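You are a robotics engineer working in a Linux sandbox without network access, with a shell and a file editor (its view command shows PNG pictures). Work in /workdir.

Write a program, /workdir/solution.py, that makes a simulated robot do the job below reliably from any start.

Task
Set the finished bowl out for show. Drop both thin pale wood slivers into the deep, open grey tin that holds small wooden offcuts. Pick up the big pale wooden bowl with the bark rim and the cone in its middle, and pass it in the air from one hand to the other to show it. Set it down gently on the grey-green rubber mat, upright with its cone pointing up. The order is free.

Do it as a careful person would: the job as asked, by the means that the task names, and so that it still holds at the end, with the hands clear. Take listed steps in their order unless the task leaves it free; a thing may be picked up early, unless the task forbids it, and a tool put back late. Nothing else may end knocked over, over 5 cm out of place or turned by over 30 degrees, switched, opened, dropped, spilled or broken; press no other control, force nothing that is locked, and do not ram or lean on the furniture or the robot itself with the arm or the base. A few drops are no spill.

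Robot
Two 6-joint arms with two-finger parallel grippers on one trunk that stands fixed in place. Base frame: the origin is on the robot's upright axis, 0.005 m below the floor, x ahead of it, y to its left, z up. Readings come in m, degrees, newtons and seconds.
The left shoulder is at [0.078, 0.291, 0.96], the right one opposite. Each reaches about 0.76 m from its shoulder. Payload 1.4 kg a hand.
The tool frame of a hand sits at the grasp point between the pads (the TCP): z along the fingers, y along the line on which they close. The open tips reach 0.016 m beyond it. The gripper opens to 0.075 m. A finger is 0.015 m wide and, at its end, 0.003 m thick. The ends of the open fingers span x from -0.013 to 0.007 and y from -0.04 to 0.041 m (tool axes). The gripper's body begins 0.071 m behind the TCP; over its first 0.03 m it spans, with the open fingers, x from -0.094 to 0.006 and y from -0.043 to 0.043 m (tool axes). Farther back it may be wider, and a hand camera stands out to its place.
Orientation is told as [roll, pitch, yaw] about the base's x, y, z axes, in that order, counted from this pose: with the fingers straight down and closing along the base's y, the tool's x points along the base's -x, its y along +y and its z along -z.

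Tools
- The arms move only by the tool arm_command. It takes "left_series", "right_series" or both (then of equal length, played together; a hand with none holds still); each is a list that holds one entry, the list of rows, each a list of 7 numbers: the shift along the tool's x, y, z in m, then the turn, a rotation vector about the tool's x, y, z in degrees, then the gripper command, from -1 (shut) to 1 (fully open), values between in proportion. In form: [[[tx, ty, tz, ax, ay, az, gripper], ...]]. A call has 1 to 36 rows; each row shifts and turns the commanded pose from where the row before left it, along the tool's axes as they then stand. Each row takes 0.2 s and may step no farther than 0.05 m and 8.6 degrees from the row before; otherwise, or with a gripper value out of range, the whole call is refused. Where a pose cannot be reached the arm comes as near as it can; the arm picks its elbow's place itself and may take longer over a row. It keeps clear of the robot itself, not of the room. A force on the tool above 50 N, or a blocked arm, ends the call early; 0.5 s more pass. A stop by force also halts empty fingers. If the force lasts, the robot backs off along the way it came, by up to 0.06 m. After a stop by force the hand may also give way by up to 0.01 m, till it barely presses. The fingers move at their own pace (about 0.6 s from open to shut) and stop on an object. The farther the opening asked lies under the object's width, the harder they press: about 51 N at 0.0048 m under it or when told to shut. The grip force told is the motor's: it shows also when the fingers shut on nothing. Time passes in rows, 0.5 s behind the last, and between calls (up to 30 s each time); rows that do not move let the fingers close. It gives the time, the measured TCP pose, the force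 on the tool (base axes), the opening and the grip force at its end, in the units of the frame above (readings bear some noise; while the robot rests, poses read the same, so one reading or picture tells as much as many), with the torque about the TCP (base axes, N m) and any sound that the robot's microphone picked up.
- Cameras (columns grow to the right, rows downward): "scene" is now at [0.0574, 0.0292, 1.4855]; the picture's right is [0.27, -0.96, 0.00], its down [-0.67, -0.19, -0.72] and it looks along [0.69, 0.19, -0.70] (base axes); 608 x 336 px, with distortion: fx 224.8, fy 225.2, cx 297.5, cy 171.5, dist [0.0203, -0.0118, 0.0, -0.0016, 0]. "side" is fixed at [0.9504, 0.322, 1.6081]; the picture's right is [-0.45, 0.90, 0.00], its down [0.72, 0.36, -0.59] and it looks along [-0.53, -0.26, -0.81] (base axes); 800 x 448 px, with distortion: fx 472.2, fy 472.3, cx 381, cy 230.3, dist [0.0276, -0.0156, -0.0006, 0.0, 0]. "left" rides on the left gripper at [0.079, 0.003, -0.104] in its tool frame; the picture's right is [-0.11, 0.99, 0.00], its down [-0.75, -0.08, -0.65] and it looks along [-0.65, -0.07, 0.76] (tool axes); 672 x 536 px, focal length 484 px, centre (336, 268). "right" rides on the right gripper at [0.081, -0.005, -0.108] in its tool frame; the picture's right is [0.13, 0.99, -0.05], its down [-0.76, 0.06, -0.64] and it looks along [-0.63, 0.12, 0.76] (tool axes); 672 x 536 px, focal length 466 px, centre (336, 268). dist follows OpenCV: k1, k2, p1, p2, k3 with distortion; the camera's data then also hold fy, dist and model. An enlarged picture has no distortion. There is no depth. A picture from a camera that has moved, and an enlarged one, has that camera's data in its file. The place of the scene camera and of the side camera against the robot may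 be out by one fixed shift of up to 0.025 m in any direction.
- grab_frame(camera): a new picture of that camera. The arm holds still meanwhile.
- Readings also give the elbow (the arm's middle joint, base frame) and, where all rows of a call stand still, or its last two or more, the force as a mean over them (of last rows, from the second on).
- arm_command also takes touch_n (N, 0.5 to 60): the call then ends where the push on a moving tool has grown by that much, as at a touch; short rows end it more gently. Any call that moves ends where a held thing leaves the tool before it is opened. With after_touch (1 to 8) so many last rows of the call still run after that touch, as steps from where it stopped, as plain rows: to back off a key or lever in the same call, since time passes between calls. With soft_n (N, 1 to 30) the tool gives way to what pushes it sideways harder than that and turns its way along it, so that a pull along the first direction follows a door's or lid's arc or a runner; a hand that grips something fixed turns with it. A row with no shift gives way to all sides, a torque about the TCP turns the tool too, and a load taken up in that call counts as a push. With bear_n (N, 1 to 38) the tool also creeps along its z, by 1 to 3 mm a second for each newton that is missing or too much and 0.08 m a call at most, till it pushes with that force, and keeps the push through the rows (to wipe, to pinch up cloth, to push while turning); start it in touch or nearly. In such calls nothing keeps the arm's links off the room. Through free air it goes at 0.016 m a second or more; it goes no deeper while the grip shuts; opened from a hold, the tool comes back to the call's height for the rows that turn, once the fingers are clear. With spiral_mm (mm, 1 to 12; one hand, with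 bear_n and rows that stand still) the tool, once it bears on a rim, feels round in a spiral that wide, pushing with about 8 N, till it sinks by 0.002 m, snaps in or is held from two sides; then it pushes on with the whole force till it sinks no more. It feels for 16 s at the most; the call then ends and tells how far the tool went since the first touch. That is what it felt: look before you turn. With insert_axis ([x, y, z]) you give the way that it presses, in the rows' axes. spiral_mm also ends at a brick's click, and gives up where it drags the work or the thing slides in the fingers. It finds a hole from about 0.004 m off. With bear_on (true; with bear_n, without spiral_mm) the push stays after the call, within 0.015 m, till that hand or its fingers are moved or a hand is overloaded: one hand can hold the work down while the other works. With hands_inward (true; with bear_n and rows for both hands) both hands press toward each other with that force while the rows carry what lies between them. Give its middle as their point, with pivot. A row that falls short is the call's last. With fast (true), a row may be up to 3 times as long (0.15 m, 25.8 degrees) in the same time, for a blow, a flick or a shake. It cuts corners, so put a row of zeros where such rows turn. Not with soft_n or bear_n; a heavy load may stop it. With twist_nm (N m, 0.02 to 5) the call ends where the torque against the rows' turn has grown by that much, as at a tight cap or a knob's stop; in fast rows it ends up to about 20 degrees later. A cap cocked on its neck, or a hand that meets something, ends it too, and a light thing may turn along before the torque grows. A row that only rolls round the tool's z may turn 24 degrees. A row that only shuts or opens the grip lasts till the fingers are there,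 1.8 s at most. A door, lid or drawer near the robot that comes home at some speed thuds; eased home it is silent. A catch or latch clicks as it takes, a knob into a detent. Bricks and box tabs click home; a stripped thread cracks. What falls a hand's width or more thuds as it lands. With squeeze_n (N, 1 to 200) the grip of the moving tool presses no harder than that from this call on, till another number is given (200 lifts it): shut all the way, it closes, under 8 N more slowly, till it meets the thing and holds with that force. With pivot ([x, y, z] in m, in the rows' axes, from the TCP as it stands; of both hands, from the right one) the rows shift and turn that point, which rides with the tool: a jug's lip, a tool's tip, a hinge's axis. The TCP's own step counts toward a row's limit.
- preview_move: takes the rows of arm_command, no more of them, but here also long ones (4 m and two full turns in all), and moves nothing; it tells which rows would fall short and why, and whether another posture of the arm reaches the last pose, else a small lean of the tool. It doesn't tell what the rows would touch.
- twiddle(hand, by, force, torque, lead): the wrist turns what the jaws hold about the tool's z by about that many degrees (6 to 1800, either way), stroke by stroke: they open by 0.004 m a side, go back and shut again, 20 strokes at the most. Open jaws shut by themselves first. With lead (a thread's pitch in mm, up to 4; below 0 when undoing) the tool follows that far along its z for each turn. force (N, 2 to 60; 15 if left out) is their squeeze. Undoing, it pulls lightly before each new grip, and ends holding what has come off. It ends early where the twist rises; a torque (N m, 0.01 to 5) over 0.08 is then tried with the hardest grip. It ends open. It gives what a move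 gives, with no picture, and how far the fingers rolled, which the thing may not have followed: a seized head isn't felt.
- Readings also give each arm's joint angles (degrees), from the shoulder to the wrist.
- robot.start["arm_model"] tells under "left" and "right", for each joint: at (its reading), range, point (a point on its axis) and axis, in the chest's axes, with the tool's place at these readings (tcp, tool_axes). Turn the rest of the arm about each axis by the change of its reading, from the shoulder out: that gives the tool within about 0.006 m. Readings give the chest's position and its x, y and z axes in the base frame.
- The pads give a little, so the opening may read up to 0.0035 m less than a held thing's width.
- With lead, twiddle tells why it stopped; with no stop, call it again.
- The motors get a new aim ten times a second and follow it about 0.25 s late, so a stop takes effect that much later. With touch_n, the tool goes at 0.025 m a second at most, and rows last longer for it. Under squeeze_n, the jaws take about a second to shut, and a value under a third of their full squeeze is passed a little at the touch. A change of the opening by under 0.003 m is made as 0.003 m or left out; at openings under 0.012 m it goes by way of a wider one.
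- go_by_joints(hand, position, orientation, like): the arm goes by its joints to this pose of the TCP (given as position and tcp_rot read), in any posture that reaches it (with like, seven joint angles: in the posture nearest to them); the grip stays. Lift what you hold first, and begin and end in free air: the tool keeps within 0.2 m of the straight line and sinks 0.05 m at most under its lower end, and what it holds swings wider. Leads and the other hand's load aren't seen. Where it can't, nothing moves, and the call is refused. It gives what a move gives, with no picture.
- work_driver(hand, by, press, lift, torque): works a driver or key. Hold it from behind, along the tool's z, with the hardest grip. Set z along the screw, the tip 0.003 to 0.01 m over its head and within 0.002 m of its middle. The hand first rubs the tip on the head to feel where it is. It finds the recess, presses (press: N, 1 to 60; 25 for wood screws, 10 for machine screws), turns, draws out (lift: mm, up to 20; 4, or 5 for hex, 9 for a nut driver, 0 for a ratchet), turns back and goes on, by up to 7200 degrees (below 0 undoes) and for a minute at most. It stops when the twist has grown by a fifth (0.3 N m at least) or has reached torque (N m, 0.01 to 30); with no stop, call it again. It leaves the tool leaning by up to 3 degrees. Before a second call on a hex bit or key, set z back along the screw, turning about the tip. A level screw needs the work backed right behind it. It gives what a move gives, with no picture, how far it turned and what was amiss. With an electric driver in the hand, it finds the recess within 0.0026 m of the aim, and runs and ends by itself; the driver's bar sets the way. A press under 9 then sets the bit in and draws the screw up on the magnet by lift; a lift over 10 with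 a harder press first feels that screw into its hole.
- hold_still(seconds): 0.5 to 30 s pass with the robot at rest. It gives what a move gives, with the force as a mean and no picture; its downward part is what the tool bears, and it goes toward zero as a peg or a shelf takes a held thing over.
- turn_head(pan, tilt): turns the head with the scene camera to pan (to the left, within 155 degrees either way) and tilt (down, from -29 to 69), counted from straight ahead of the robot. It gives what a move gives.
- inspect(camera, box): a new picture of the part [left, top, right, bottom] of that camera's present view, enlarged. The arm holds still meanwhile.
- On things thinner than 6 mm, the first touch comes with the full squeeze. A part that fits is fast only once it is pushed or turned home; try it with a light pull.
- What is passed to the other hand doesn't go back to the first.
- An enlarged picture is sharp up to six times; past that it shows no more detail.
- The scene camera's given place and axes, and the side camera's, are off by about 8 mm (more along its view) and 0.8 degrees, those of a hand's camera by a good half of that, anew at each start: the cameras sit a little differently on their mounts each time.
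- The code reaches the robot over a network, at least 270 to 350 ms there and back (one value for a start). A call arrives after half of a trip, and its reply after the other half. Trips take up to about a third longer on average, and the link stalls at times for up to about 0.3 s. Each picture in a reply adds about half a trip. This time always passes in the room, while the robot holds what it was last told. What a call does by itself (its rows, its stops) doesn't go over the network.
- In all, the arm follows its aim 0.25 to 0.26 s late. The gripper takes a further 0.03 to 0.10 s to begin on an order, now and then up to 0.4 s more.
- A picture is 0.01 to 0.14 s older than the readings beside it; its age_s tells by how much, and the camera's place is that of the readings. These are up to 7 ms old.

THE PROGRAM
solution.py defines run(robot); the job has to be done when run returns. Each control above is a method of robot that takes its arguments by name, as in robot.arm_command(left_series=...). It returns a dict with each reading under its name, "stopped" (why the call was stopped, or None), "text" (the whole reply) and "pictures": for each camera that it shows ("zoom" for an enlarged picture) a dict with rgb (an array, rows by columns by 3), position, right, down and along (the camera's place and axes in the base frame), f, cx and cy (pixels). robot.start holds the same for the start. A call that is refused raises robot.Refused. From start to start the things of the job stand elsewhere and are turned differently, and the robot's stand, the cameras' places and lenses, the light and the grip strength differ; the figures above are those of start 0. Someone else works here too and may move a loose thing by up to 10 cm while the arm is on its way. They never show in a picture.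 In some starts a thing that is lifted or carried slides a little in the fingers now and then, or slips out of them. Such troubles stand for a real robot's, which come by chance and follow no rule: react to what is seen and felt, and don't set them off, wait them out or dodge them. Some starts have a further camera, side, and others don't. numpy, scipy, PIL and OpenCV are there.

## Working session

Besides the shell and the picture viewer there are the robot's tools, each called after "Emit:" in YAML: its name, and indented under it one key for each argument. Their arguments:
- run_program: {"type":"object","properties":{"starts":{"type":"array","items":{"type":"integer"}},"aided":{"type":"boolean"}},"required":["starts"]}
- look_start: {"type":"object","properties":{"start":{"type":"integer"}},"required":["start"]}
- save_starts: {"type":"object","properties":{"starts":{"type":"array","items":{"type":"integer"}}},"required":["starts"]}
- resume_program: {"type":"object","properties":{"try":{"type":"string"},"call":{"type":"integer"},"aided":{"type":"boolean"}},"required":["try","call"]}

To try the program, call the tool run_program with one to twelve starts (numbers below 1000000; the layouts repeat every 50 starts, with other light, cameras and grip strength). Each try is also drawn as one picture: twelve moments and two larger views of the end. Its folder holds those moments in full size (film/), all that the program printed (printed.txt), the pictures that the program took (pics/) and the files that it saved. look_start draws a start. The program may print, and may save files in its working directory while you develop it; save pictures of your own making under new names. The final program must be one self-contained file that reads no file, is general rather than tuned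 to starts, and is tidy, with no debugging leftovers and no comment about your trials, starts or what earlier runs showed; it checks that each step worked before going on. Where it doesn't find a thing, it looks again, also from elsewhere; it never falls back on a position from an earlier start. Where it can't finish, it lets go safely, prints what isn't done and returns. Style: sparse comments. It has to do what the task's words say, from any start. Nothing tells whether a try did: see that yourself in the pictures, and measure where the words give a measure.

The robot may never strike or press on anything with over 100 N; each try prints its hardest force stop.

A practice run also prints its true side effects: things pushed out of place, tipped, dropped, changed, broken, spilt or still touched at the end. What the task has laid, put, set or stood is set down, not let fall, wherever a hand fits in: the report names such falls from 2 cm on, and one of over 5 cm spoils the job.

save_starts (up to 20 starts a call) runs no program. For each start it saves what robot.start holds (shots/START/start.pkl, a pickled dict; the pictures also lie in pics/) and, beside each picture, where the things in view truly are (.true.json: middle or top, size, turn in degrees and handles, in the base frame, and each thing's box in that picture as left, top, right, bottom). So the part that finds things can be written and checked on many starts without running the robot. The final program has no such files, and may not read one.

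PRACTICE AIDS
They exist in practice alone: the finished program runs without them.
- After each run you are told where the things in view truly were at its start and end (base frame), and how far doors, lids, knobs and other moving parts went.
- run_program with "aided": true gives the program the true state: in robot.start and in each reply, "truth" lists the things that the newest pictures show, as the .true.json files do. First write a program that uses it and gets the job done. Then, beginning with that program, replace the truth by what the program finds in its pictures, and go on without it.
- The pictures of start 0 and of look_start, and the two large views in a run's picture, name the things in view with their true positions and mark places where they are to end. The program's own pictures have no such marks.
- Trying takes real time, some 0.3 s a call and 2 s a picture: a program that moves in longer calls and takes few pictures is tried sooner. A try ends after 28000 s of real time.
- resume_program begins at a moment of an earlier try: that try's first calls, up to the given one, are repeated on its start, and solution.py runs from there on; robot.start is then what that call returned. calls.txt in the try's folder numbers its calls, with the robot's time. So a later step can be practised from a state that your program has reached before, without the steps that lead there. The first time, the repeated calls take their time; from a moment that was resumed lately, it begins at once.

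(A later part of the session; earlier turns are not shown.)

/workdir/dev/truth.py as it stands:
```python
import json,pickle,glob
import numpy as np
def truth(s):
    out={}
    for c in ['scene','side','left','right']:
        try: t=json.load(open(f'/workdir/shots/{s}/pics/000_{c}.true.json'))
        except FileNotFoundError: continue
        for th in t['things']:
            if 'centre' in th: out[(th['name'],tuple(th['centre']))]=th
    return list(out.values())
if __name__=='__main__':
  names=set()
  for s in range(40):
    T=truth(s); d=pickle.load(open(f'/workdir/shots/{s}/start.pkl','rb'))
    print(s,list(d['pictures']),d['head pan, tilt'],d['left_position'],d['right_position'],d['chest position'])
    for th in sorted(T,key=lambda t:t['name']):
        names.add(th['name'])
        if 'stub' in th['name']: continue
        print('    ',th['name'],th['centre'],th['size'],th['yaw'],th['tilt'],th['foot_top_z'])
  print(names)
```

View /tmp/m1.png

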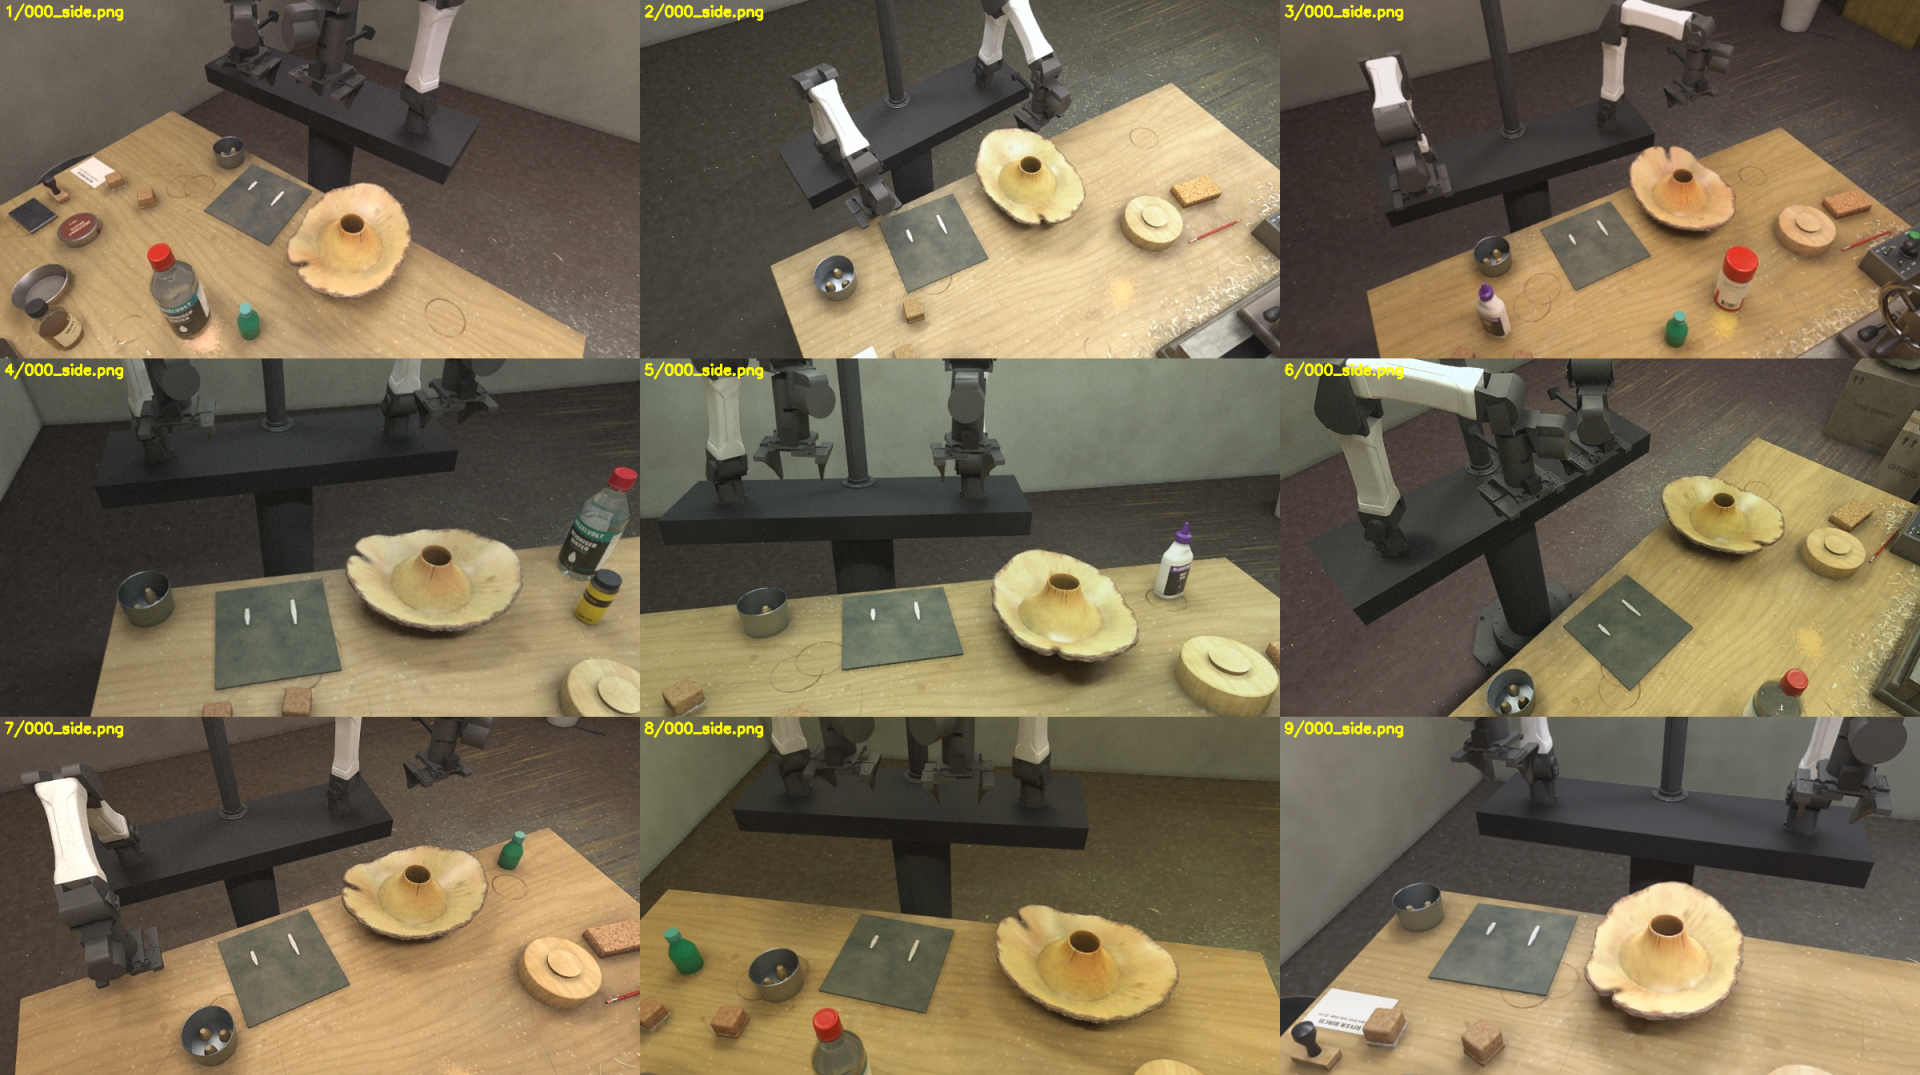

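View /tmp/m2.png

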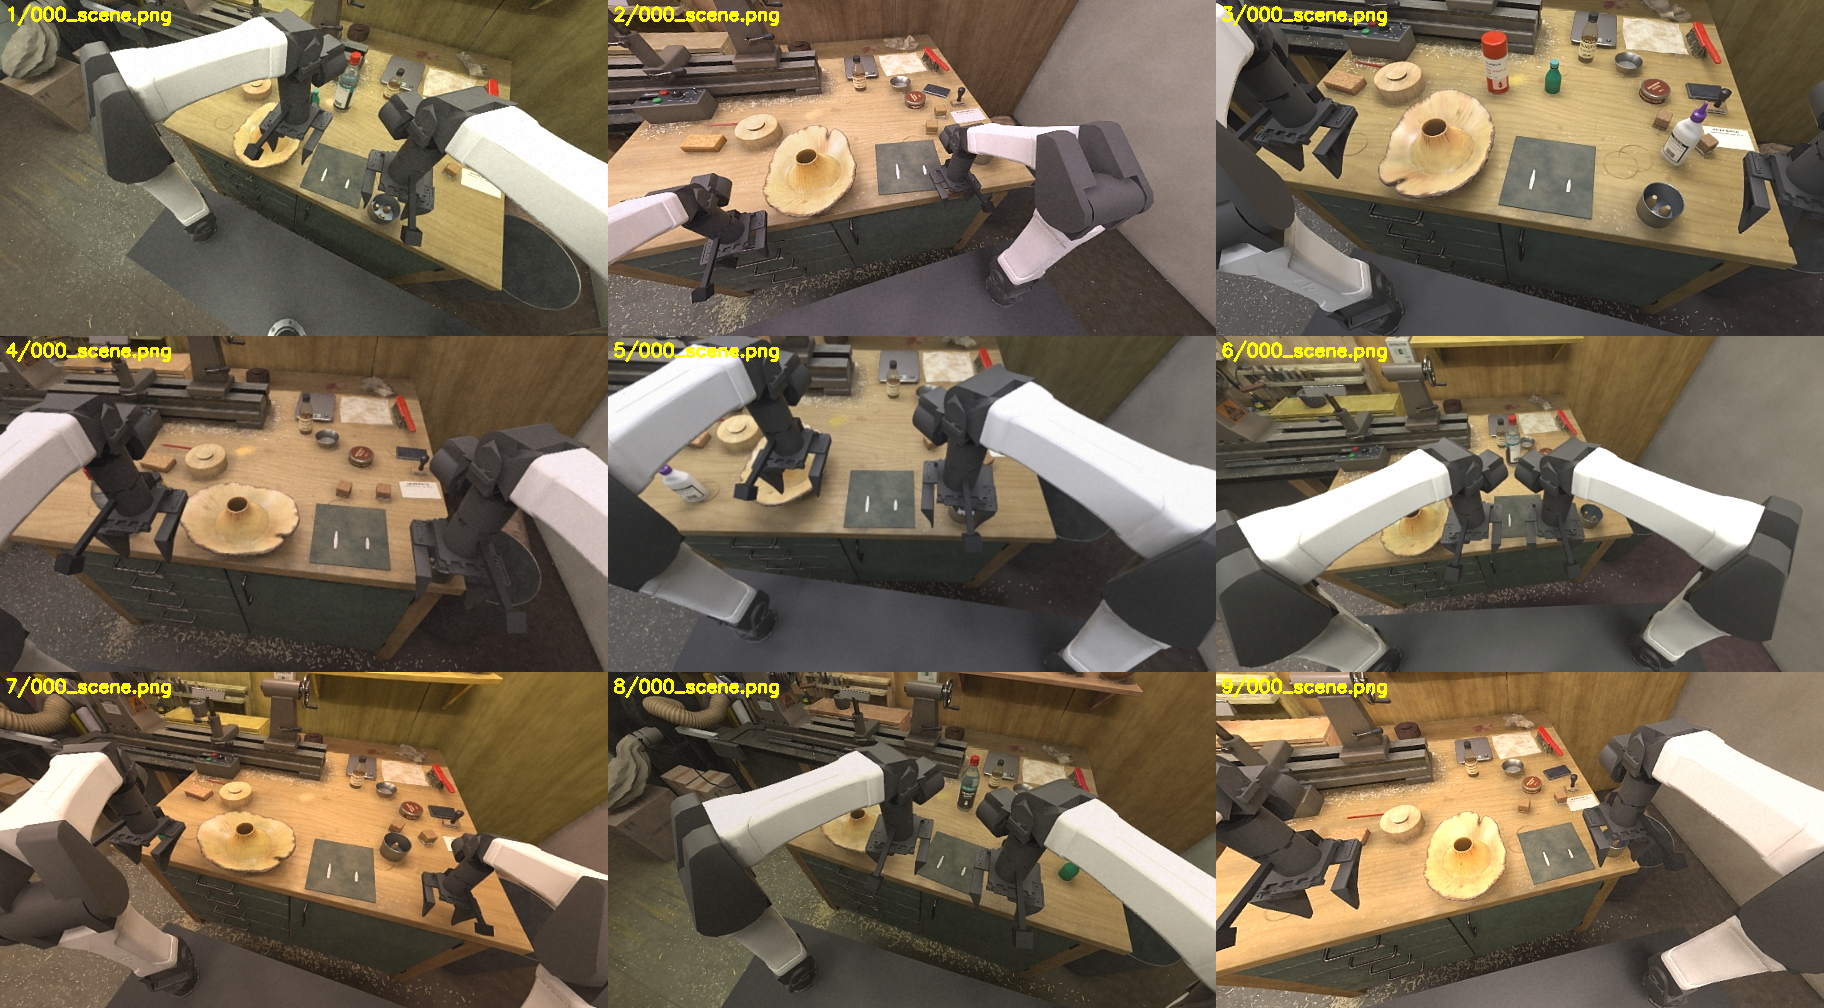

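```bash
cd /workdir; cat > dev/t2.py <<'E'
from truth import *
names=set()
for s in range(40):
    T=truth(s); d=pickle.load(open(f'/workdir/shots/{s}/start.pkl','rb'))
    g=lambda n:[t for t in T if t['name']==n]
    names|={t['name'] for t in T}
    f=lambda t:f"{t['centre'][0]:.2f},{t['centre'][1]:.2f} {'x'.join(str(round(v*1000)) for v in t.get('size',[]))} {t.get('yaw'):.0f}"
    p=lambda v:','.join(f'{x:.2f}' for x in v)
    print(s,len(d['pictures']),'L',p(d['left_position']),'R',p(d['right_position']),'z',g('volcano bowl')[0]['foot_top_z'][0],'mat',*map(f,g('rubber mat')),'tin',*map(f,g('scrap tin')),'bowl',*map(f,g('volcano bowl')))
print(names)
E
cd dev; python3 t2.py; cat ../shots/3/pics/000_side.true.json | head -c 1500
```

```text
0 4 L 0.29,0.15,1.03 R 0.26,-0.08,1.01 z 0.763 mat 0.52,0.01 208x208x5 2 tin 0.56,-0.19 84x82x53 -117 bowl 0.52,0.32 319x241x115 -83
1 4 L 0.28,0.18,1.02 R 0.26,-0.07,0.99 z 0.741 mat 0.45,0.06 206x206x5 5 tin 0.38,-0.12 87x85x54 72 bowl 0.45,0.33 314x237x113 -177
2 4 L 0.30,0.30,0.88 R 0.31,-0.30,0.88 z 0.872 mat 0.50,-0.21 238x238x5 -10 tin 0.47,-0.48 103x101x65 36 bowl 0.52,0.12 363x274x131 177
3 4 L 0.24,0.46,1.03 R 0.31,-0.30,1.03 z 0.822 mat tin 0.43,-0.19 94x92x59 151 bowl 0.45,0.36 348x263x125 8
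4 4 L 0.30,0.30,1.03 R 0.27,-0.19,1.03 z 0.784 mat 0.57,-0.08 214x214x5 -1 tin 0.48,-0.30 92x89x57 -60 bowl 0.55,0.23 326x246x118 87
5 4 L 0.30,0.25,1.01 R 0.27,-0.06,1.01 z 0.766 mat 0.46,0.12 212x212x5 7 tin 0.44,-0.13 88x86x55 -167 bowl 0.50,0.41 324x244x117 -176
6 4 L 0.26,0.09,1.00 R 0.26,-0.09,1.00 z 0.754 mat 0.53,-0.02 205x205x5 1 tin 0.49,-0.30 88x86x55 149 bowl 0.48,0.35 314x237x113 -166
7 4 L 0.24,0.46,1.03 R 0.40,-0.30,0.88 z 0.843 mat 0.51,-0.01 229x229x5 5 tin 0.64,-0.18 97x95x61 97 bowl 0.47,0.33 350x265x126 92
8 4 L 0.30,0.15,1.01 R 0.26,-0.07,1.01 z 0.769 mat 0.52,0.03 209x209x5 -8 tin 0.60,-0.17 88x85x55 72 bowl 0.54,0.39 319x241x115 77
9 4 L 0.31,0.30,1.02 R 0.29,-0.27,1.02 z 0.777 mat 0.50,-0.21 212x212x5 4 tin 0.47,-0.40 88x86x55 46 bowl 0.50,0.08 324x244x117 178
10 4 L 0.31,0.30,0.89 R 0.40,-0.30,0.89 z 0.838 mat 0.50,-0.00 230x230x5 -5 tin 0.48,-0.31 96x94x60 20 bowl 0.50,0.41 352x265x127 95
11 4 L 0.24,0.46,1.03 R 0.40,-0.30,0.89 z 0.858 mat 0.47,-0.12 234x234x5 4 tin 0.57,-0.34 101x99x64 123 bowl 0.48,0.32 357x270x129 97
12 4 L 0.29,0.38,0.89 R 0.40,-0.30,0.88 z 0.859 mat 0.53,-0.05 237x237x5 5 tin 0.50,-0.40 102x100x64 -92 bowl 0.53,0.30 362x273x131 -86
13 4 L 0.32,0.23,1.00 R 0.26,-0.10,1.03 z 0.759 mat 0.45,0.04 207x207x5 -1 tin 0.51,-0.17 86x84x54 13 bowl 0.43,0.34 316x239x114 -94
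14 4 L 0.27,0.05,1.02 R 0.27,-0.19,1.02 z 0.77 mat 0.46,-0.15 211x211x5 -7 tin 0.54,-0.40 91x89x57 174 bowl 0.47,0.19 323x244x116 -97
15 4 L 0.31,0.30,1.01 R 0.31,-0.24,1.01 z 0.769 mat 0.43,-0.11 211x211x5 -4 tin 0.47,-0.37 87x85x54 -86 bowl 0.47,0.14 322x243x116 -6
16 4 L 0.29,0.38,0.89 R 0.40,-0.30,0.89 z 0.845 mat 0.48,-0.13 231x231x5 -2 tin 0.47,-0.41 98x95x61 -159 bowl 0.50,0.21 353x267x127 98
17 4 L 0.32,0.23,1.01 R 0.27,-0.05,1.01 z 0.736 mat 0.48,0.09 203x203x5 1 tin 0.56,-0.11 84x82x52 -109 bowl 0.44,0.41 310x234x112 96
18 4 L 0.27,0.28,1.01 R 0.27,-0.04,1.01 z 0.764 mat 0.45,0.14 208x208x5 8 tin 0.47,-0.10 90x88x56 10 bowl 0.46,0.39 318x240x115 12
19 4 L 0.30,0.24,0.88 R 0.31,-0.30,0.88 z 0.867 mat 0.50,0.10 236x236x5 -2 tin 0.47,-0.17 98x95x61 51 bowl 0.50,0.43 361x272x130 84
20 4 L 0.24,0.46,1.03 R 0.40,-0.30,0.89 z 0.861 mat 0.46,-0.18 235x235x5 0 tin 0.39,-0.48 101x99x63 99 bowl 0.50,0.24 359x271x129 83
21 4 L 0.31,0.30,0.88 R 0.31,-0.30,0.88 z 0.846 mat 0.43,-0.16 235x235x5 1 tin 0.48,-0.36 96x93x60 172 bowl 0.50,0.12 359x271x129 2
22 4 L 0.30,0.14,1.02 R 0.26,-0.09,1.02 z 0.772 mat 0.52,0.02 212x212x5 -2 tin 0.56,-0.30 91x89x57 -55 bowl 0.63,0.27 325x245x117 -9
23 4 L 0.27,0.05,1.00 R 0.32,-0.23,1.00 z 0.751 mat 0.51,-0.15 205x205x5 6 tin 0.48,-0.36 85x82x53 -150 bowl 0.49,0.20 313x236x113 85
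24 4 L 0.24,0.12,1.03 R 0.26,-0.10,1.01 z 0.765 mat 0.52,0.01 208x208x5 -1 tin 0.48,-0.23 84x82x53 146 bowl 0.51,0.33 318x240x115 -107
25 4 L 0.24,0.46,1.03 R 0.40,-0.30,0.89 z 0.853 mat 0.48,-0.14 236x236x5 3 tin 0.60,-0.37 101x99x63 -169 bowl 0.46,0.24 361x272x130 -84
26 4 L 0.24,0.46,1.03 R 0.40,-0.30,0.88 z 0.858 mat 0.50,-0.10 237x237x5 -1 tin 0.50,-0.39 96x94x60 -132 bowl 0.51,0.27 362x273x130 80
27 4 L 0.23,0.46,1.03 R 0.40,-0.30,0.88 z 0.855 mat 0.51,-0.14 237x237x5 5 tin 0.55,-0.43 97x95x61 -13 bowl 0.45,0.18 362x273x130 96
28 4 L 0.19,0.52,0.89 R 0.40,-0.30,0.88 z 0.847 mat tin 0.46,-0.08 95x93x59 -32 bowl 0.42,0.51 357x270x129 103
29 4 L 0.31,0.30,1.03 R 0.31,-0.24,1.03 z 0.782 mat 0.60,-0.11 214x214x5 0 tin 0.51,-0.30 88x86x55 48 bowl 0.66,0.19 326x246x118 84
30 4 L 0.26,0.08,1.00 R 0.29,-0.17,1.00 z 0.758 mat 0.46,-0.06 207x207x5 -7 tin 0.42,-0.31 86x84x54 -35 bowl 0.53,0.19 316x238x114 165
31 4 L 0.27,0.06,1.01 R 0.29,-0.16,1.01 z 0.768 mat 0.54,-0.06 212x212x5 8 tin 0.62,-0.32 88x85x55 -85 bowl 0.54,0.20 324x245x117 -173
32 4 L 0.32,0.23,1.01 R 0.26,-0.06,1.01 z 0.764 mat 0.47,0.07 212x212x5 0 tin 0.45,-0.17 89x86x55 133 bowl 0.50,0.35 324x245x117 -167
33 4 L 0.26,0.08,1.03 R 0.25,-0.11,1.03 z 0.78 mat 0.43,-0.06 214x214x5 6 tin 0.43,-0.24 90x88x56 5 bowl 0.43,0.24 328x247x118 -83
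34 4 L 0.30,0.14,1.00 R 0.27,-0.05,1.00 z 0.757 mat 0.49,0.04 207x207x5 3 tin 0.48,-0.20 87x85x55 -64 bowl 0.45,0.34 317x239x114 97
35 4 L 0.29,0.17,1.01 R 0.26,-0.08,1.01 z 0.761 mat 0.52,0.05 208x208x5 3 tin 0.50,-0.15 87x85x55 -101 bowl 0.47,0.42 318x240x115 105
36 4 L 0.40,0.30,0.89 R 0.40,-0.30,0.88 z 0.853 mat 0.50,0.08 237x237x5 -2 tin 0.53,-0.22 98x96x62 171 bowl 0.54,0.55 362x274x131 -80
37 4 L 0.31,0.30,0.89 R 0.40,-0.30,0.88 z 0.837 mat 0.50,-0.13 230x230x5 8 tin 0.61,-0.34 100x97x62 75 bowl 0.56,0.16 351x265x126 -1
38 4 L 0.24,0.46,1.03 R 0.40,-0.30,0.88 z 0.854 mat 0.47,-0.10 232x232x5 -2 tin 0.56,-0.29 95x93x60 -121 bowl 0.47,0.20 355x268x128 -85
39 4 L 0.24,0.46,1.03 R 0.50,-0.30,0.87 z 0.835 mat 0.46,-0.01 232x232x5 -8 tin 0.36,-0.26 100x97x62 12 bowl 0.47,0.31 355x268x128 82
{'felt wax applicator', 'wax tin', 'scrap tin', 'rubber mat', 'second drawer', 'oil bottle', 'penetrating oil can', 'bench cupboard door', 'birch blank', 'volcano bowl', 'wax lid', 'mount board show card', 'top drawer', 'polish can', 'sanding block', 'polish cap', 'green dye bottle', 'rubber stamp', 'glue bottle', 'parted off stub', 'lid', 'deionised water bottle', 'wood sliver', 'oil applicator'}
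{"time_s": 0.0, "things": [{"name": "wood sliver", "centre": [0.443, 0.113, 0.829], "size": [0.06, 0.01, 0.004], "yaw": 4.0, "tilt": 0, "foot_top_z": [0.827, 0.831], "box": [396, 275, 410, 295]}, {"name": "scrap tin", "centre": [0.432, -0.194, 0.851], "size": [0.094, 0.092, 0.059], "yaw": 151.0, "tilt": 0, "foot_top_z": [0.822, 0.881], "box": [241, 295, 290, 348]}, {"name": "wood sliver", "centre": [0.447, 0.02, 0.829], "size": [0.038, 0.01, 0.004], "yaw": 4.0, "tilt": 0, "foot_top_z": [0.827, 0.831], "box": [360, 293, 370, 307]}, {"name": "volcano bowl", "centre": [0.452, 0.356, 0.884], "size": [0.348, 0.263, 0.125], "yaw": 8.0, "tilt": 0, "foot_top_z": [0.822, 0.947], "box": [436, 182, 571, 289]}, {"name": "rubber mat", "top": [0.476, 0.073, 0.827], "size": [0.207, 0.207], "yaw": 2.0}, {"name": "parted off stub", "centre": [0.433, -0.216, 0.839], "size": [0.026, 0.026, 0.027], "yaw": 151.0, "tilt": 0, "foot_top_z": [0.826, 0.852], "box": [252, 322, 265, 331]}, {"name": "parted off stub", "centre": [0.413, -0.184, 0.837], "size": [0.024, 0.024, 0.023], "yaw": 151.0, "tilt": 0, "foot_top_z": [0.826, 0.849], "box": [265, 312, 277, 325]}, {"name": "parted off stub", "centre": [0.45, -0.183, 0.841], "size": [0.026, 0.026, 0.031], "yaw": 151.0, "tilt": 0, "foot_top_z": [0.826, 0.857], "box": [270, 322, 279, 330]}, {"name": "glue bottle", "centre": [0.615, -0.238, 0.919], "size": [0.066, 0.045, 0.194], "yaw": 43.0, "tilt": 0, "foot_top_z": [0.822, 1.016], "box": [244, 352, 288, 42
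```

```bash
cd /workdir; cat > dev/base0.py <<'E'
import pickle
import numpy as np
import cv2
from scipy.spatial.transform import Rotation as Rot

DOWN = np.diag([-1.0, 1.0, -1.0])
UP = np.array([0.0, 0.0, 1.0])

def unit(v):
    v = np.asarray(v, float)
    return v / np.linalg.norm(v, axis=-1, keepdims=True)

def turn(axis, degrees):
    return Rot.from_rotvec(unit(axis) * np.radians(degrees)).as_matrix()

def rotvec(R):
    return Rot.from_matrix(R).as_rotvec(degrees=True)

def from_rotvec(v):
    return Rot.from_rotvec(v, degrees=True).as_matrix()

def tool_frame(yaw, lean=0.0):
    return turn(UP, yaw) @ turn([0, 1, 0], -lean) @ DOWN

class Bot:
    def __init__(s, robot):
        s.r = robot; s.last = robot.start; s.log = []
        s.cmd = {h: s.pose(h) for h in ('left', 'right')}
        s.grip = {h: 1.0 for h in ('left', 'right')}
        s.keep('start', robot.start)
    def keep(s, tag, r):
        s.log.append((tag, r)); return r
    def pose(s, h, r=None):
        r = r or s.last
        return np.array(r[h + '_position']), Rot.from_euler('xyz', r[h + '_tcp_rot'], degrees=True).as_matrix() @ DOWN
    def rows(s, h, p, R, step=0.03, ang=7.0, n=None):
        p0, R0 = s.cmd[h]
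        v = rotvec(R0.T @ R)
        n = n or max(1, int(np.ceil(max(np.linalg.norm(p - p0) / step, np.linalg.norm(v) / ang))))
        out = []
        for i in range(n):
            Ri = R0 @ from_rotvec(v * i / n)
            out.append([*(Ri.T @ (p - p0) / n), *(v / n), s.grip[h]])
        return out
    def move(s, h, p=None, R=None, step=0.03, ang=7.0, grip=None, still=0, tag='', **kw):
        p = s.cmd[h][0] if p is None else np.array(p, float)
        R = s.cmd[h][1] if R is None else R
        if grip is not None: s.grip[h] = grip
        rows = s.rows(h, p, R, step, ang) + [[0] * 6 + [s.grip[h]]] * still
        for i in range(0, len(rows), 36):
            s.last = s.r.arm_command(**{h + '_series': [[[float(x) for x in r] for r in rows[i:i + 36]]]}, **kw)
        s.cmd[h] = (p, R)
        pm, Rm = s.pose(h); r = s.last
        print(tag, h, 't', r['time'], 'p', pm, 'err', np.round((pm - p) * 1000, 1), np.round(rotvec(Rm @ R.T), 1), 'F', r[h + '_ft_force'], 'T', r[h + '_torque'], 'w', r[h + '_grip_width'], r[h + '_finger_force'], 'q', r[h + '_joint angles'], r['stopped'], list(r['pictures']))
        if r['stopped']: s.cmd[h] = (pm, Rm)
        return r
    def pic(s, c, tag=''):
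        r = s.r.grab_frame(camera=c); r = dict(r); r['state'] = {k: v for k, v in s.last.items() if k not in ('pictures', 'text', 'truth')}
        return s.keep(tag or c, r)
    def zoom(s, c, box, tag=''):
        r = s.r.inspect(camera=c, box=[int(b) for b in box]); r = dict(r); r['state'] = {k: v for k, v in s.last.items() if k not in ('pictures', 'text', 'truth')}
        return s.keep(tag or c + 'zoom', r)
    def zoom_at(s, c, pic, P, half, tag=''):
        d = np.array(P) - pic['position']; z = d @ pic['along']
        u = pic['cx'] + pic['f'] * (d @ pic['right']) / z; v = pic['cy'] + pic['f'] * (d @ pic['down']) / z
        k = half * pic['f'] / z; H, W = pic['rgb'].shape[:2]
        return s.zoom(c, [max(0, u - k), max(0, v - k), min(W, u + k), min(H, v + k)], tag)
    def save(s):
        pickle.dump(s.log, open('log.pkl', 'wb'))
def things(r):
    t = r['truth']
    return t
E
cat > dev/e1.py <<'E'
def run(robot):
    b = Bot(robot)
    print(str(robot.start['truth'])[:600])
    try:
        b.move('left', [0.25, 0.48, 1.06], tool_frame(30))
        print(b.last['text']); print(list(b.last))
        b.move('right', [0.25, -0.48, 1.06], tool_frame(-30))
        b.move('right', still=1)
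        b.move('right', still=1)
        r = robot.turn_head(pan=0, tilt=55); print(r['text'], list(r['pictures']))
        r = b.pic('scene'); print(r['text'], list(r)); sc = r['pictures']['scene']
        r = b.zoom_at('scene', sc, [0.521, 0.315, 0.82], 0.2); print(r['text'], {k: (v.shape if k == 'rgb' else v) for k, v in r['pictures']['zoom'].items()})
        r = b.zoom_at('scene', sc, [0.52, 0.0, 0.77], 0.15); print({k: (v.shape if k == 'rgb' else v) for k, v in r['pictures']['zoom'].items()})
        r = b.zoom('scene', [130, 60, 470, 260]); print({k: (v.shape if k == 'rgb' else v) for k, v in r['pictures']['zoom'].items()})
        sd = robot.start['pictures']['side']
        b.zoom_at('side', sd, [0.521, 0.315, 0.82], 0.2)
        for p, yaw, lean in [([0.33, -0.12, 0.97], 25, 0), ([0.38, -0.05, 0.92], 10, 0), ([0.42, 0.0, 0.87], 0, 0), ([0.45, 0.0, 0.83], 0, 0), ([0.45, -0.05, 0.83], 35, 15), ([0.40, -0.15, 0.9], 50, 0), ([0.36, -0.0, 0.95], 0, -10)]:
            b.move('right', p, tool_frame(yaw, lean), still=1); b.pic('right')
        b.zoom_at('side', sd, b.cmd['right'][0] + [0, 0, 0.04], 0.12)
        b.zoom_at('scene', sc, b.cmd['right'][0] + [0, 0, 0.04], 0.12)
        b.move('left', [0.3, 0.25, 0.93], tool_frame(-70, 40), still=1); b.pic('left')
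        b.move('right', grip=-1, still=2); b.pic('right'); b.pic('left')
        b.move('right', [0.36, -0.0, 0.95], tool_frame(95, 0), grip=1); b.pic('left')
        b.move('left', [0.3, 0.25, 0.95], tool_frame(15, 25), still=1); b.pic('left')
        b.move('left', [0.3, 0.25, 0.85], tool_frame(15, 25), still=1); b.pic('left')
        b.move('left', [0.32, 0.25, 0.80], tool_frame(15, 30), still=1); b.pic('left')
    finally:
        b.save()
E
cat dev/base0.py dev/e1.py > solution.py
```

```text
(no output)
```

Emit:
run_program:
  starts: [0]
  aided: true

```text
start 0: the program ran to its end; ended at 45 s after 39 calls; force stops 0; side effects: none; picture: runs/003_start0/film.png
truly, at the start (base frame, m): wood sliver middle [0.492, 0.045, 0.769], turned 2.0 degrees; scrap tin middle [0.556, -0.194, 0.789], turned -117.0 degrees; wood sliver middle [0.492, -0.04, 0.769], turned 2.0 degrees; volcano bowl middle [0.521, 0.315, 0.82], turned -83.0 degrees; rubber mat top [0.52, 0.007, 0.767], turned 0.0 degrees; rubber mat middle [0.52, 0.007, 0.765], turned 2.0 degrees; parted off stub middle [0.545, -0.178, 0.78], turned -117.0 degrees; parted off stub middle [0.547, -0.211, 0.777], turned -117.0 degrees; parted off stub middle [0.575, -0.193, 0.777], turned -117.0 degrees
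truly, at the end (base frame, m): wood sliver middle [0.492, 0.045, 0.769], turned 2.0 degrees; scrap tin middle [0.556, -0.194, 0.789], turned -117.0 degrees; wood sliver middle [0.492, -0.04, 0.769], turned 2.0 degrees; volcano bowl middle [0.521, 0.315, 0.82], turned -83.0 degrees; rubber mat top [0.52, 0.007, 0.767], turned 0.0 degrees; rubber mat middle [0.52, 0.007, 0.765], turned 2.0 degrees; parted off stub middle [0.545, -0.178, 0.78], turned -117.0 degrees; parted off stub middle [0.547, -0.211, 0.777], turned -117.0 degrees; parted off stub middle [0.575, -0.193, 0.777], turned -117.0 degrees
, 'rgb': (333, 608, 3)}
 right t 14.0 p [0.2494 0.0521 0.9518] err [-80.6 172.1 -18.2] [ 0.6 -0.6 10.5] F [-3.9, -6.7, -2.2] T [0.03, -0.05, -0.06] w 0.075 0.1 q [59.2, 38.9, 0.0, 58.6, 81.7, 90.2, 23.7] None []
 right t 15.5 p [0.2494 0.0522 0.9518] err [-130.6  102.2   31.8] [ 0.5 -0.7 25.5] F [-2.7, -6.5, -2.1] T [0.06, -0.03, -0.02] w 0.075 0.0 q [59.2, 38.9, 0.0, 58.6, 81.7, 90.2, 23.7] None []
 right t 17.1 p [0.2494 0.0522 0.9518] err [-170.6   52.2   81.8] [ 0.4 -0.7 35.5] F [-2.7, -6.3, -2.1] T [0.04, -0.04, 0.0] w 0.075 0.0 q [59.2, 38.9, 0.0, 58.6, 81.7, 90.2, 23.7] None []
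 right t 18.6 p [0.2499 0.0524 0.9498] err [-200.1   52.4  119.8] [ 0.3 -0.5 35.5] F [-2.7, -4.9, -1.4] T [0.05, 0.0, -0.08] w 0.075 0.1 q [59.2, 39.2, 0.0, 58.6, 81.6, 90.2, 23.7] None []
 right t 21.4 p [0.2805 0.0131 0.9433] err [-169.5   63.1  113.3] [-0.7  0.1 36. ] F [3.1, 4.5, 1.5] T [-0.06, 0.01, -0.02] w 0.075 0.1 q [55.0, 21.0, 0.0, 87.1, 57.9, 86.3, -15.6] None []
 right t 23.9 p [ 0.2962 -0.0966  1.0129] err [-103.8   53.4  112.9] [-0.3  0.4 36.1] F [-0.6, 0.1, -1.0] T [0.03, 0.0, -0.07] w 0.075 0.1 q [45.9, 17.0, 0.0, 77.6, 85.9, 90.0, -40.2] None []
 right t 25.5 p [ 0.287  -0.0901  1.0195] err [-73.  -90.1  69.5] [ 7.1 -8.  81.9] F [0.8, 0.5, 1.5] T [0.01, 0.06, 0.09] w 0.075 0.1 q [47.4, 17.0, 0.0, 75.9, 87.2, 90.0, -34.7] None []
 left t 30.9 p [0.2481 0.0228 0.9205] err [ -51.9 -227.2   -9.5] [  1.4   2.3 -14.6] F [-1.9, 2.5, 0.1] T [0.03, -0.06, 0.11] w 0.075 0.1 q [48.2, -3.7, 0.0, 126.4, 25.7, 67.3, -29.2] None []
 right t 33.4 p [ 0.2865 -0.0902  1.0212] err [-73.5 -90.2  71.2] [ 6.7 -7.9 81.6] F [-1.2, -0.9, -1.7] T [0.01, 0.01, 0.0] w 0.0 34.2 q [47.6, 17.2, 0.0, 75.4, 87.7, 90.3, -34.2] None []
 right t 38.0 p [ 0.2867 -0.0863  1.019 ] err [-73.3 -86.3  69. ] [ 5.5 -6.7 71.1] F [0.9, 1.8, 0.8] T [-0.02, -0.02, -0.06] w 0.0746 0.2 q [48.5, -2.3, 0.0, 98.5, 76.5, 86.4, -117.4] None []
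 left t 41.3 p [0.2451 0.0208 0.9308] err [ -54.9 -229.2  -19.2] [ -2.3  -1.1 -41.4] F [-1.2, 3.2, -1.2] T [-0.04, -0.02, -0.01] w 0.075 0.1 q [58.7, 1.5, 0.0, 115.3, 39.6, 102.0, 30.2] None []
 left t 42.8 p [0.2451 0.0208 0.9308] err [ -54.9 -229.2   80.8] [ -2.3  -1.1 -41.4] F [-1.3, 4.0, -1.8] T [-0.06, 0.0, -0.01] w 0.075 0.0 q [58.7, 1.5, 0.0, 115.3, 39.6, 102.0, 30.2] None []
 left t 44.3 p [0.2451 0.0208 0.9308] err [ -74.9 -229.2  130.8] [ -1.8   4.  -41.5] F [-1.3, 3.1, -0.8] T [-0.05, 0.04, -0.03] w 0.075 0.1 q [58.7, 1.5, 0.0, 115.3, 39.6, 102.0, 30.2] None []
```

```bash
cd /workdir; ls runs runs/003_start0; head -c 5500 runs/003_start0/printed.txt; head -c 1500 runs/003_start0/calls.txt
```

```text
runs:
003_start0

runs/003_start0:
calls.txt
film
film.png
log.pkl
pics
printed.txt
solution.py
[{'name': 'wood sliver', 'centre': [0.492, 0.045, 0.769], 'size': [0.054, 0.009, 0.004], 'yaw': 2.0, 'tilt': 0, 'foot_top_z': [0.767, 0.771]}, {'name': 'scrap tin', 'centre': [0.556, -0.194, 0.789], 'size': [0.084, 0.082, 0.053], 'yaw': -117.0, 'tilt': 0, 'foot_top_z': [0.763, 0.815]}, {'name': 'wood sliver', 'centre': [0.492, -0.04, 0.769], 'size': [0.034, 0.009, 0.004], 'yaw': 2.0, 'tilt': 0, 'foot_top_z': [0.767, 0.771]}, {'name': 'volcano bowl', 'centre': [0.521, 0.315, 0.82], 'size': [0.319, 0.241, 0.115], 'yaw': -83.0, 'tilt': 0, 'foot_top_z': [0.763, 0.878]}, {'name': 'rubber mat', 'top
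 left t 1.5 p [0.2844 0.234  1.0349] err [  34.4 -246.   -25.1] [ -0.3  -0.5 -22.5] F [2.8, -1.2, 2.0] T [0.0, -0.01, 0.02] w 0.075 0.0 q [12.6, 1.3, 0.0, 90.7, 87.6, 89.8, 20.0] None []
time: 1.5
left_position: [0.2844, 0.234, 1.0349]
left_tcp_rot: [-0.4, -0.4, 7.5]
left_ft_force: [2.8, -1.2, 2.0]
left_torque: [0.0, -0.01, 0.02]
left_grip_width: 0.075
left_finger_force: 0.0
left_joint angles: [12.6, 1.3, 0.0, 90.7, 87.6, 89.8, 20.0]
left_elbow: [0.0851, 0.2942, 1.224]
left hand out of reach, approached as far as the arm can: row 4 (row 4: joint 4 at its end (1 is at the shoulder); short by 0.027 m and 3.0 degrees)
right_position: [0.2628, -0.0766, 1.0069]
right_tcp_rot: [0.0, -0.4, 0.1]
right_ft_force: [-0.6, -0.5, 0.4]
right_torque: [-0.01, 0.01, 0.02]
right_grip_width: 0.075
right_finger_force: 0.1
right_joint angles: [42.3, 13.4, 0.0, 83.4, 82.9, 90.2, 42.2]
right_elbow: [0.1201, -0.245, 1.2171]
left joints allow a turn about the tool's z of: [110.0, -70.0]
chest position: [0.0001, 0.0001, 0.96]
chest axes: [[1.0, 0.0, 0.0], [0.0, 1.0, 0.0], [0.0, 0.0, 1.0]]
head pan, tilt: [15.7, 44.1]
['stopped', 'text', 'time', 'left_position', 'left_tcp_rot', 'left_ft_force', 'left_torque', 'left_grip_width', 'left_finger_force', 'left_joint angles', 'left_elbow', 'left hand out of reach, approached as far as the arm can', 'right_position', 'right_tcp_rot', 'right_ft_force', 'right_torque', 'right_grip_width', 'right_finger_force', 'right_joint angles', 'right_elbow', "left joints allow a turn about the tool's z of", 'chest position', 'chest axes', 'head pan, tilt', 'truth', 'pictures']
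 right t 3.9 p [ 0.2582 -0.296   1.032 ] err [  8.2 184.  -28. ] [-0.1 -0.5 13.5] F [1.3, -0.1, 0.1] T [0.0, -0.06, 0.03] w 0.075 0.1 q [-2.0, -6.3, 0.0, 98.5, 87.3, 90.0, 14.5] None []
 right t 5.2 p [ 0.2581 -0.2963  1.032 ] err [  8.1 183.7 -28. ] [-0.1 -0.5 13.4] F [2.2, 0.1, 0.7] T [-0.04, -0.04, -0.03] w 0.075 0.0 q [-2.0, -6.3, 0.0, 98.5, 87.3, 90.0, 14.5] None []
 right t 6.5 p [ 0.2581 -0.2963  1.032 ] err [  8.1 183.7 -28. ] [-0.1 -0.5 13.4] F [2.8, 0.3, 1.1] T [0.01, -0.02, -0.03] w 0.075 0.0 q [-2.0, -6.3, 0.0, 98.5, 87.3, 90.0, 14.5] None []
time: 8.0
left_position: [0.2844, 0.234, 1.0349]
left_tcp_rot: [-0.4, -0.4, 7.5]
left_ft_force: [2.2, 0.2, 2.0]
left_torque: [-0.02, 0.02, 0.01]
left_grip_width: 0.075
left_finger_force: 0.1
left_joint angles: [12.6, 1.3, 0.0, 90.7, 87.6, 89.8, 20.0]
left_elbow: [0.0851, 0.2942, 1.224]
right_position: [0.2581, -0.2963, 1.032]
right_tcp_rot: [0.1, -0.5, -16.6]
right_ft_force: [1.7, 0.3, 1.2]
right_torque: [0.0, -0.02, -0.01]
right_grip_width: 0.075
right_finger_force: 0.1
right_joint angles: [-2.0, -6.3, 0.0, 98.5, 87.3, 90.0, 14.5]
right_elbow: [0.0509, -0.3001, 1.2218]
chest position: [0.0001, 0.0001, 0.96]
chest axes: [[1.0, 0.0, 0.0], [0.0, 1.0, 0.0], [0.0, 0.0, 1.0]]
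head pan, tilt: [0.1, 54.9] []
taken ['stopped', 'text', 'taken', 'truth', 'pictures', 'state']
2.98 times; it has an f, cx and cy of its own {'position': array([4.6500e-02, 1.0000e-04, 1.4667e+00]), 'right': array([ 0.0011, -1.    ,  0.    ]), 'down': array([-0.8185, -0.0009, -0.5745]), 'along': array([ 5.745e-01,  6.000e-04, -8.185e-01]), 'f': 670.6, 'cx': 565.7, 'cy': 182.5, 'age_s': 0.043, 'rgb': (333, 608, 3)}
{'position': array([4.6500e-02, 1.0000e-04, 1.4667e+00]), 'right': array([ 0.0011, -1.    ,  0.    ]), 'down': array([-0.8185, -0.0009, -0.5745]), 'along': array([ 5.745e-01,  6.000e-04, -8.185e-01]), 'f': 936.6, 'cx': 305.9, 'cy': 155.9, 'age_s': 0.027, 'rgb': (333, 608, 3)}
{'position': array([4.6500e-02, 1.0000e-04, 1.4667e+00]), 'right': array([ 0.0011, -1.    ,  0.    ]), 'down': array([-0.8185, -0.0009, -0.5745]), 'along': array([ 5.745e-01,  6.000e-04, -8.185e-01]), 'f': 376.1, 'cx': 298.8, 'cy': 185.3, 'age_s': 0.048, 'rgb': (333, 608, 3)}
 right t 14.0 p [0.2494 0.0521 0.9518] err [-80.6 172.1 -18.2] [ 0.6 -0.6 10.5] F [-3.9, -6.7, -2.2] T [0.03, -0.05, -0.06] w 0.075 0.1 q [59.2, 38.9, 0.0, 58.6, 81.7, 90.2, 23.7] None []
 right t 15.5 p [0.2494 0.0522 0.9518] err [-130.6  102.2   31.8] [ 0.5 -0.7 25.5] F [-2.7, -6.5, -2.1] T [0.06, -0.03, -0.02] w 0.075 0.0 q [59.2, 38.9, 0.0, 58.6, 81.7, 90.2, 23.7] None []
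 right t 17.1 p [0.2494 0.0522 0.9518] err [-170.6   52.2   81.8] [ 0.4 -0.7 35.5] F [-2.7, -6.3, -2.1] T [0.04, -0.04, 0.0] w 0.075 0.0 q [59.2, 38.9, 0.0, 58.6, 81.7, 90.2, 23.7] None []
 right t 18.6 p [0.2499 0.0524 0.9498] err [-200.1   52.4  119.8] [ 0.3 -0.5 35.5] F [-2.7, -4.9, -1.4] T [0.05, 0.0, -0.08] w 0.075 0.1 q [59.2, 39.2, 0.0, 58.6, 81.6, 90.2, 23.7] None []
 right t 21.4 p [0.2805 0.0131 0.9433] err [-169.5   63.1  113.3] [-0.7  0.1 36. ] F [3.1, 4.5, 1.5] T [-0.06, 0.01, -0.02] w 0.075 0.1 q [55.0, 21.0, 0.0, 87.1, 57.9, 86.3, -15.6] None []
 right t 23.9 p [ 0.2962 -0.0966  1.0129] err [-103.8   53.4  112.9] [-0.3  0.4 36.1] F [-0.6, 0.1, -1.0] T [0.03, 0.0, -0.07] w 0.0751 1.5 s arm_command
2 3.9 s arm_command
3 5.2 s arm_command
4 6.5 s arm_command
5 8.0 s turn_head
6 8.4 s grab_frame
7 8.9 s inspect
8 9.4 s inspect
9 9.9 s inspect
10 10.4 s inspect
11 14.0 s arm_command
12 14.3 s grab_frame
13 15.5 s arm_command
14 15.8 s grab_frame
15 17.1 s arm_command
16 17.4 s grab_frame
17 18.6 s arm_command
18 18.9 s grab_frame
19 21.4 s arm_command
20 21.7 s grab_frame
21 23.9 s arm_command
22 24.2 s grab_frame
23 25.5 s arm_command
24 25.8 s grab_frame
25 26.3 s inspect
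26 26.9 s inspect
27 30.9 s arm_command
28 31.2 s grab_frame
29 33.4 s arm_command
30 33.8 s grab_frame
31 34.4 s grab_frame
32 38.0 s arm_command
33 38.3 s grab_frame
34 41.3 s arm_command
35 41.6 s grab_frame
36 42.8 s arm_command
37 43.1 s grab_frame
38 44.3 s arm_command
39 44.7 s grab_frame
```

```bash
cd /workdir; cat > dev/kin.py <<'E'

class Arm:
    """Kinematics of one arm, with six joint angles in degrees."""

    def __init__(self, model, chest):
        used = [0, 1, 3, 4, 5, 6]
        at, point, axis = (np.array(model[k], float)[used] for k in ("at", "point", "axis"))
        self.low, self.high = np.array(model["range"], float)[used].T
        self.side = -np.sign(axis[0, 2])
        self.foot = np.array(chest) + [point[0, 0], point[0, 1], point[1, 2]]
        self.offset = np.linalg.norm((point[1] - point[0])[:2])
        self.upper = np.linalg.norm(point[2] - point[1])
        self.fore = np.linalg.norm(point[3] - point[2])
        fore = point[3] - point[2]
        self.crook = np.degrees(np.arctan2(fore @ np.cross(axis[1], UP), fore[2])) - at[1] - at[2]
        wrist = point[4] + axis[4] * ((point[3] - point[4]) @ axis[4])
        self.link = np.linalg.norm(wrist - point[3])
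        self.tool = np.array(model["tool_axes"]) @ (np.array(model["tcp"]) - wrist)

    def chain(self, q):
        """Shoulder, elbow, both wrist points and TCP, and the tool's axes."""
        plane = turn(UP, -self.side * q[0])
        angles = np.radians([q[1], q[1] + q[2] + self.crook, q[1] + q[2] + q[3]])
        steps = np.outer(np.sin(angles), plane[:, 0]) + np.outer(np.cos(angles), UP)
        steps *= np.array([[self.upper], [self.fore], [self.link]])
        wrist = [q[1] + q[2] + q[3] - 180, self.side * (q[4] - 90), self.side * q[5]]
        R = plane @ Rot.from_euler("YXZ", wrist, degrees=True).as_matrix() @ DOWN
        return np.cumsum([self.foot + self.offset * plane[:, 0], *steps, R @ self.tool], axis=0), R

    def pose(self, q):
        points, R = self.chain(q)
        return points[-1], R

    def joints(self, p, R):
        """Joint angles for a tool pose, whatever their ranges; None if it is too far."""
        w = p - R @ self.tool - self.foot
        heading = np.degrees(np.arctan2(w[1], w[0]))
        M = turn(UP, -heading) @ R @ DOWN
        pitch = np.arctan2(M[0, 2], M[2, 2]) + np.pi
        swing, roll = np.degrees([-np.arcsin(np.clip(M[1, 2], -1, 1)), np.arctan2(M[1, 0], M[1, 1])])
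        r = np.hypot(w[0], w[1]) - self.offset - self.link * np.sin(pitch)
        z = w[2] - self.link * np.cos(pitch)
        c = (r * r + z * z - self.upper ** 2 - self.fore ** 2) / (2 * self.upper * self.fore)
        if abs(c) >= 1:
            return None
        bend = np.arccos(c)
        shoulder = np.degrees(np.arctan2(r, z) - np.arctan2(self.fore * np.sin(bend), self.upper + self.fore * c))
        elbow = np.degrees(bend) - self.crook
        return np.array([-self.side * heading, shoulder, elbow, np.degrees(pitch) - shoulder - elbow,
                         90 + self.side * swing, self.side * roll])

    def margin(self, p, R):
        """Degrees left to the nearest joint end or to the stretched elbow."""
        q = self.joints(p, R)
        if q is None:
            return -90.0
        return min((q - self.low).min(), (self.high - q).min(), q[2] + self.crook - 15)
E
cat > dev/base1.py <<'E'

class Bot2(Bot):
    def __init__(s, robot):
        super().__init__(robot)
        s.arm = {h: Arm(robot.start['arm_model'][h], robot.start['chest position']) for h in ('left', 'right')}
        s.joint = False
    def rows(s, h, p, R, step=0.03, ang=7.0, n=None):
        m = s.arm[h].margin(p, R)
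        if m < 0: raise RuntimeError(f'unreachable {p} {s.arm[h].joints(p, R)}')
        if not s.joint: return super().rows(h, p, R, step, ang, n)
        a = s.arm[h]; q0 = a.joints(*s.cmd[h]); q1 = a.joints(p, R)
        for n in range(1, 200):
            P = [a.pose(q0 + (q1 - q0) * i / n) for i in range(n + 1)]
            out = np.array([[*(A[1].T @ (B[0] - A[0])), *rotvec(A[1].T @ B[1]), s.grip[h]] for A, B in zip(P, P[1:])])
            if np.linalg.norm(out[:, :3], axis=1).max() < step and np.linalg.norm(out[:, 3:6], axis=1).max() < ang: return out.tolist()
    def go(s, *a, **k):
        s.joint = True
        try: return s.move(*a, **k)
        except RuntimeError as e: print(e)
        finally: s.joint = False
E
cat > dev/e1.py <<'E'
def run(robot):
    b = Bot2(robot)
    for h in ('left','right'): print(b.arm[h].joints(*b.pose(h)), vars(b.arm[h]))
    try:
        b.go('left', [0.25, 0.55, 1.06], tool_frame(50, 20))
        b.go('right', [0.25, -0.55, 1.06], tool_frame(-50, 20))
        for i in range(6): b.move('right', b.cmd['right'][0] + [0, 0, -0.002])
        r = robot.turn_head(pan=0, tilt=55)
        r = b.pic('scene'); sc = r['pictures']['scene']
        b.zoom_at('scene', sc, [0.521, 0.315, 0.82], 0.14)
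        b.zoom_at('scene', sc, [0.52, 0.0, 0.77], 0.12)
        b.zoom('scene', [130, 60, 470, 260])
        sd = robot.start['pictures']['side']
        b.zoom_at('side', sd, [0.521, 0.315, 0.82], 0.14)
        for p, yaw, lean in [([0.33, -0.12, 0.97], 25, 0), ([0.38, -0.05, 0.92], 10, 0), ([0.38, -0.03, 0.87], 0, 0), ([0.45, 0.0, 0.83], 0, 15), ([0.45, -0.05, 0.83], 35, 15), ([0.40, -0.15, 0.9], 50, 0), ([0.33, -0.05, 0.95], 0, 0)]:
            b.go('right', p, tool_frame(yaw, lean), still=1); b.pic('right')
        b.zoom_at('side', sd, b.cmd['right'][0] + [0, 0, 0.06], 0.12)
        b.zoom_at('scene', sc, b.cmd['right'][0] + [0, 0, 0.06], 0.12)
        b.go('left', [0.3, 0.25, 0.96], tool_frame(-60, 40), still=1); b.pic('left')
        b.move('right', grip=-1, still=2); b.pic('right'); b.pic('left')
        b.go('right', [0.33, -0.05, 0.95], tool_frame(95, 0), grip=1); b.pic('left')
        b.go('left', [0.3, 0.25, 0.95], tool_frame(15, 25), still=1); b.pic('left')
        b.go('left', [0.3, 0.25, 0.85], tool_frame(15, 25), still=1); b.pic('left')
        b.go('left', [0.32, 0.25, 0.80], tool_frame(15, 30), still=1); b.pic('left')
    finally:
        b.save()
E
cat dev/base0.py dev/kin.py dev/base1.py dev/e1.py > solution.py
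```

```text
(no output)
```

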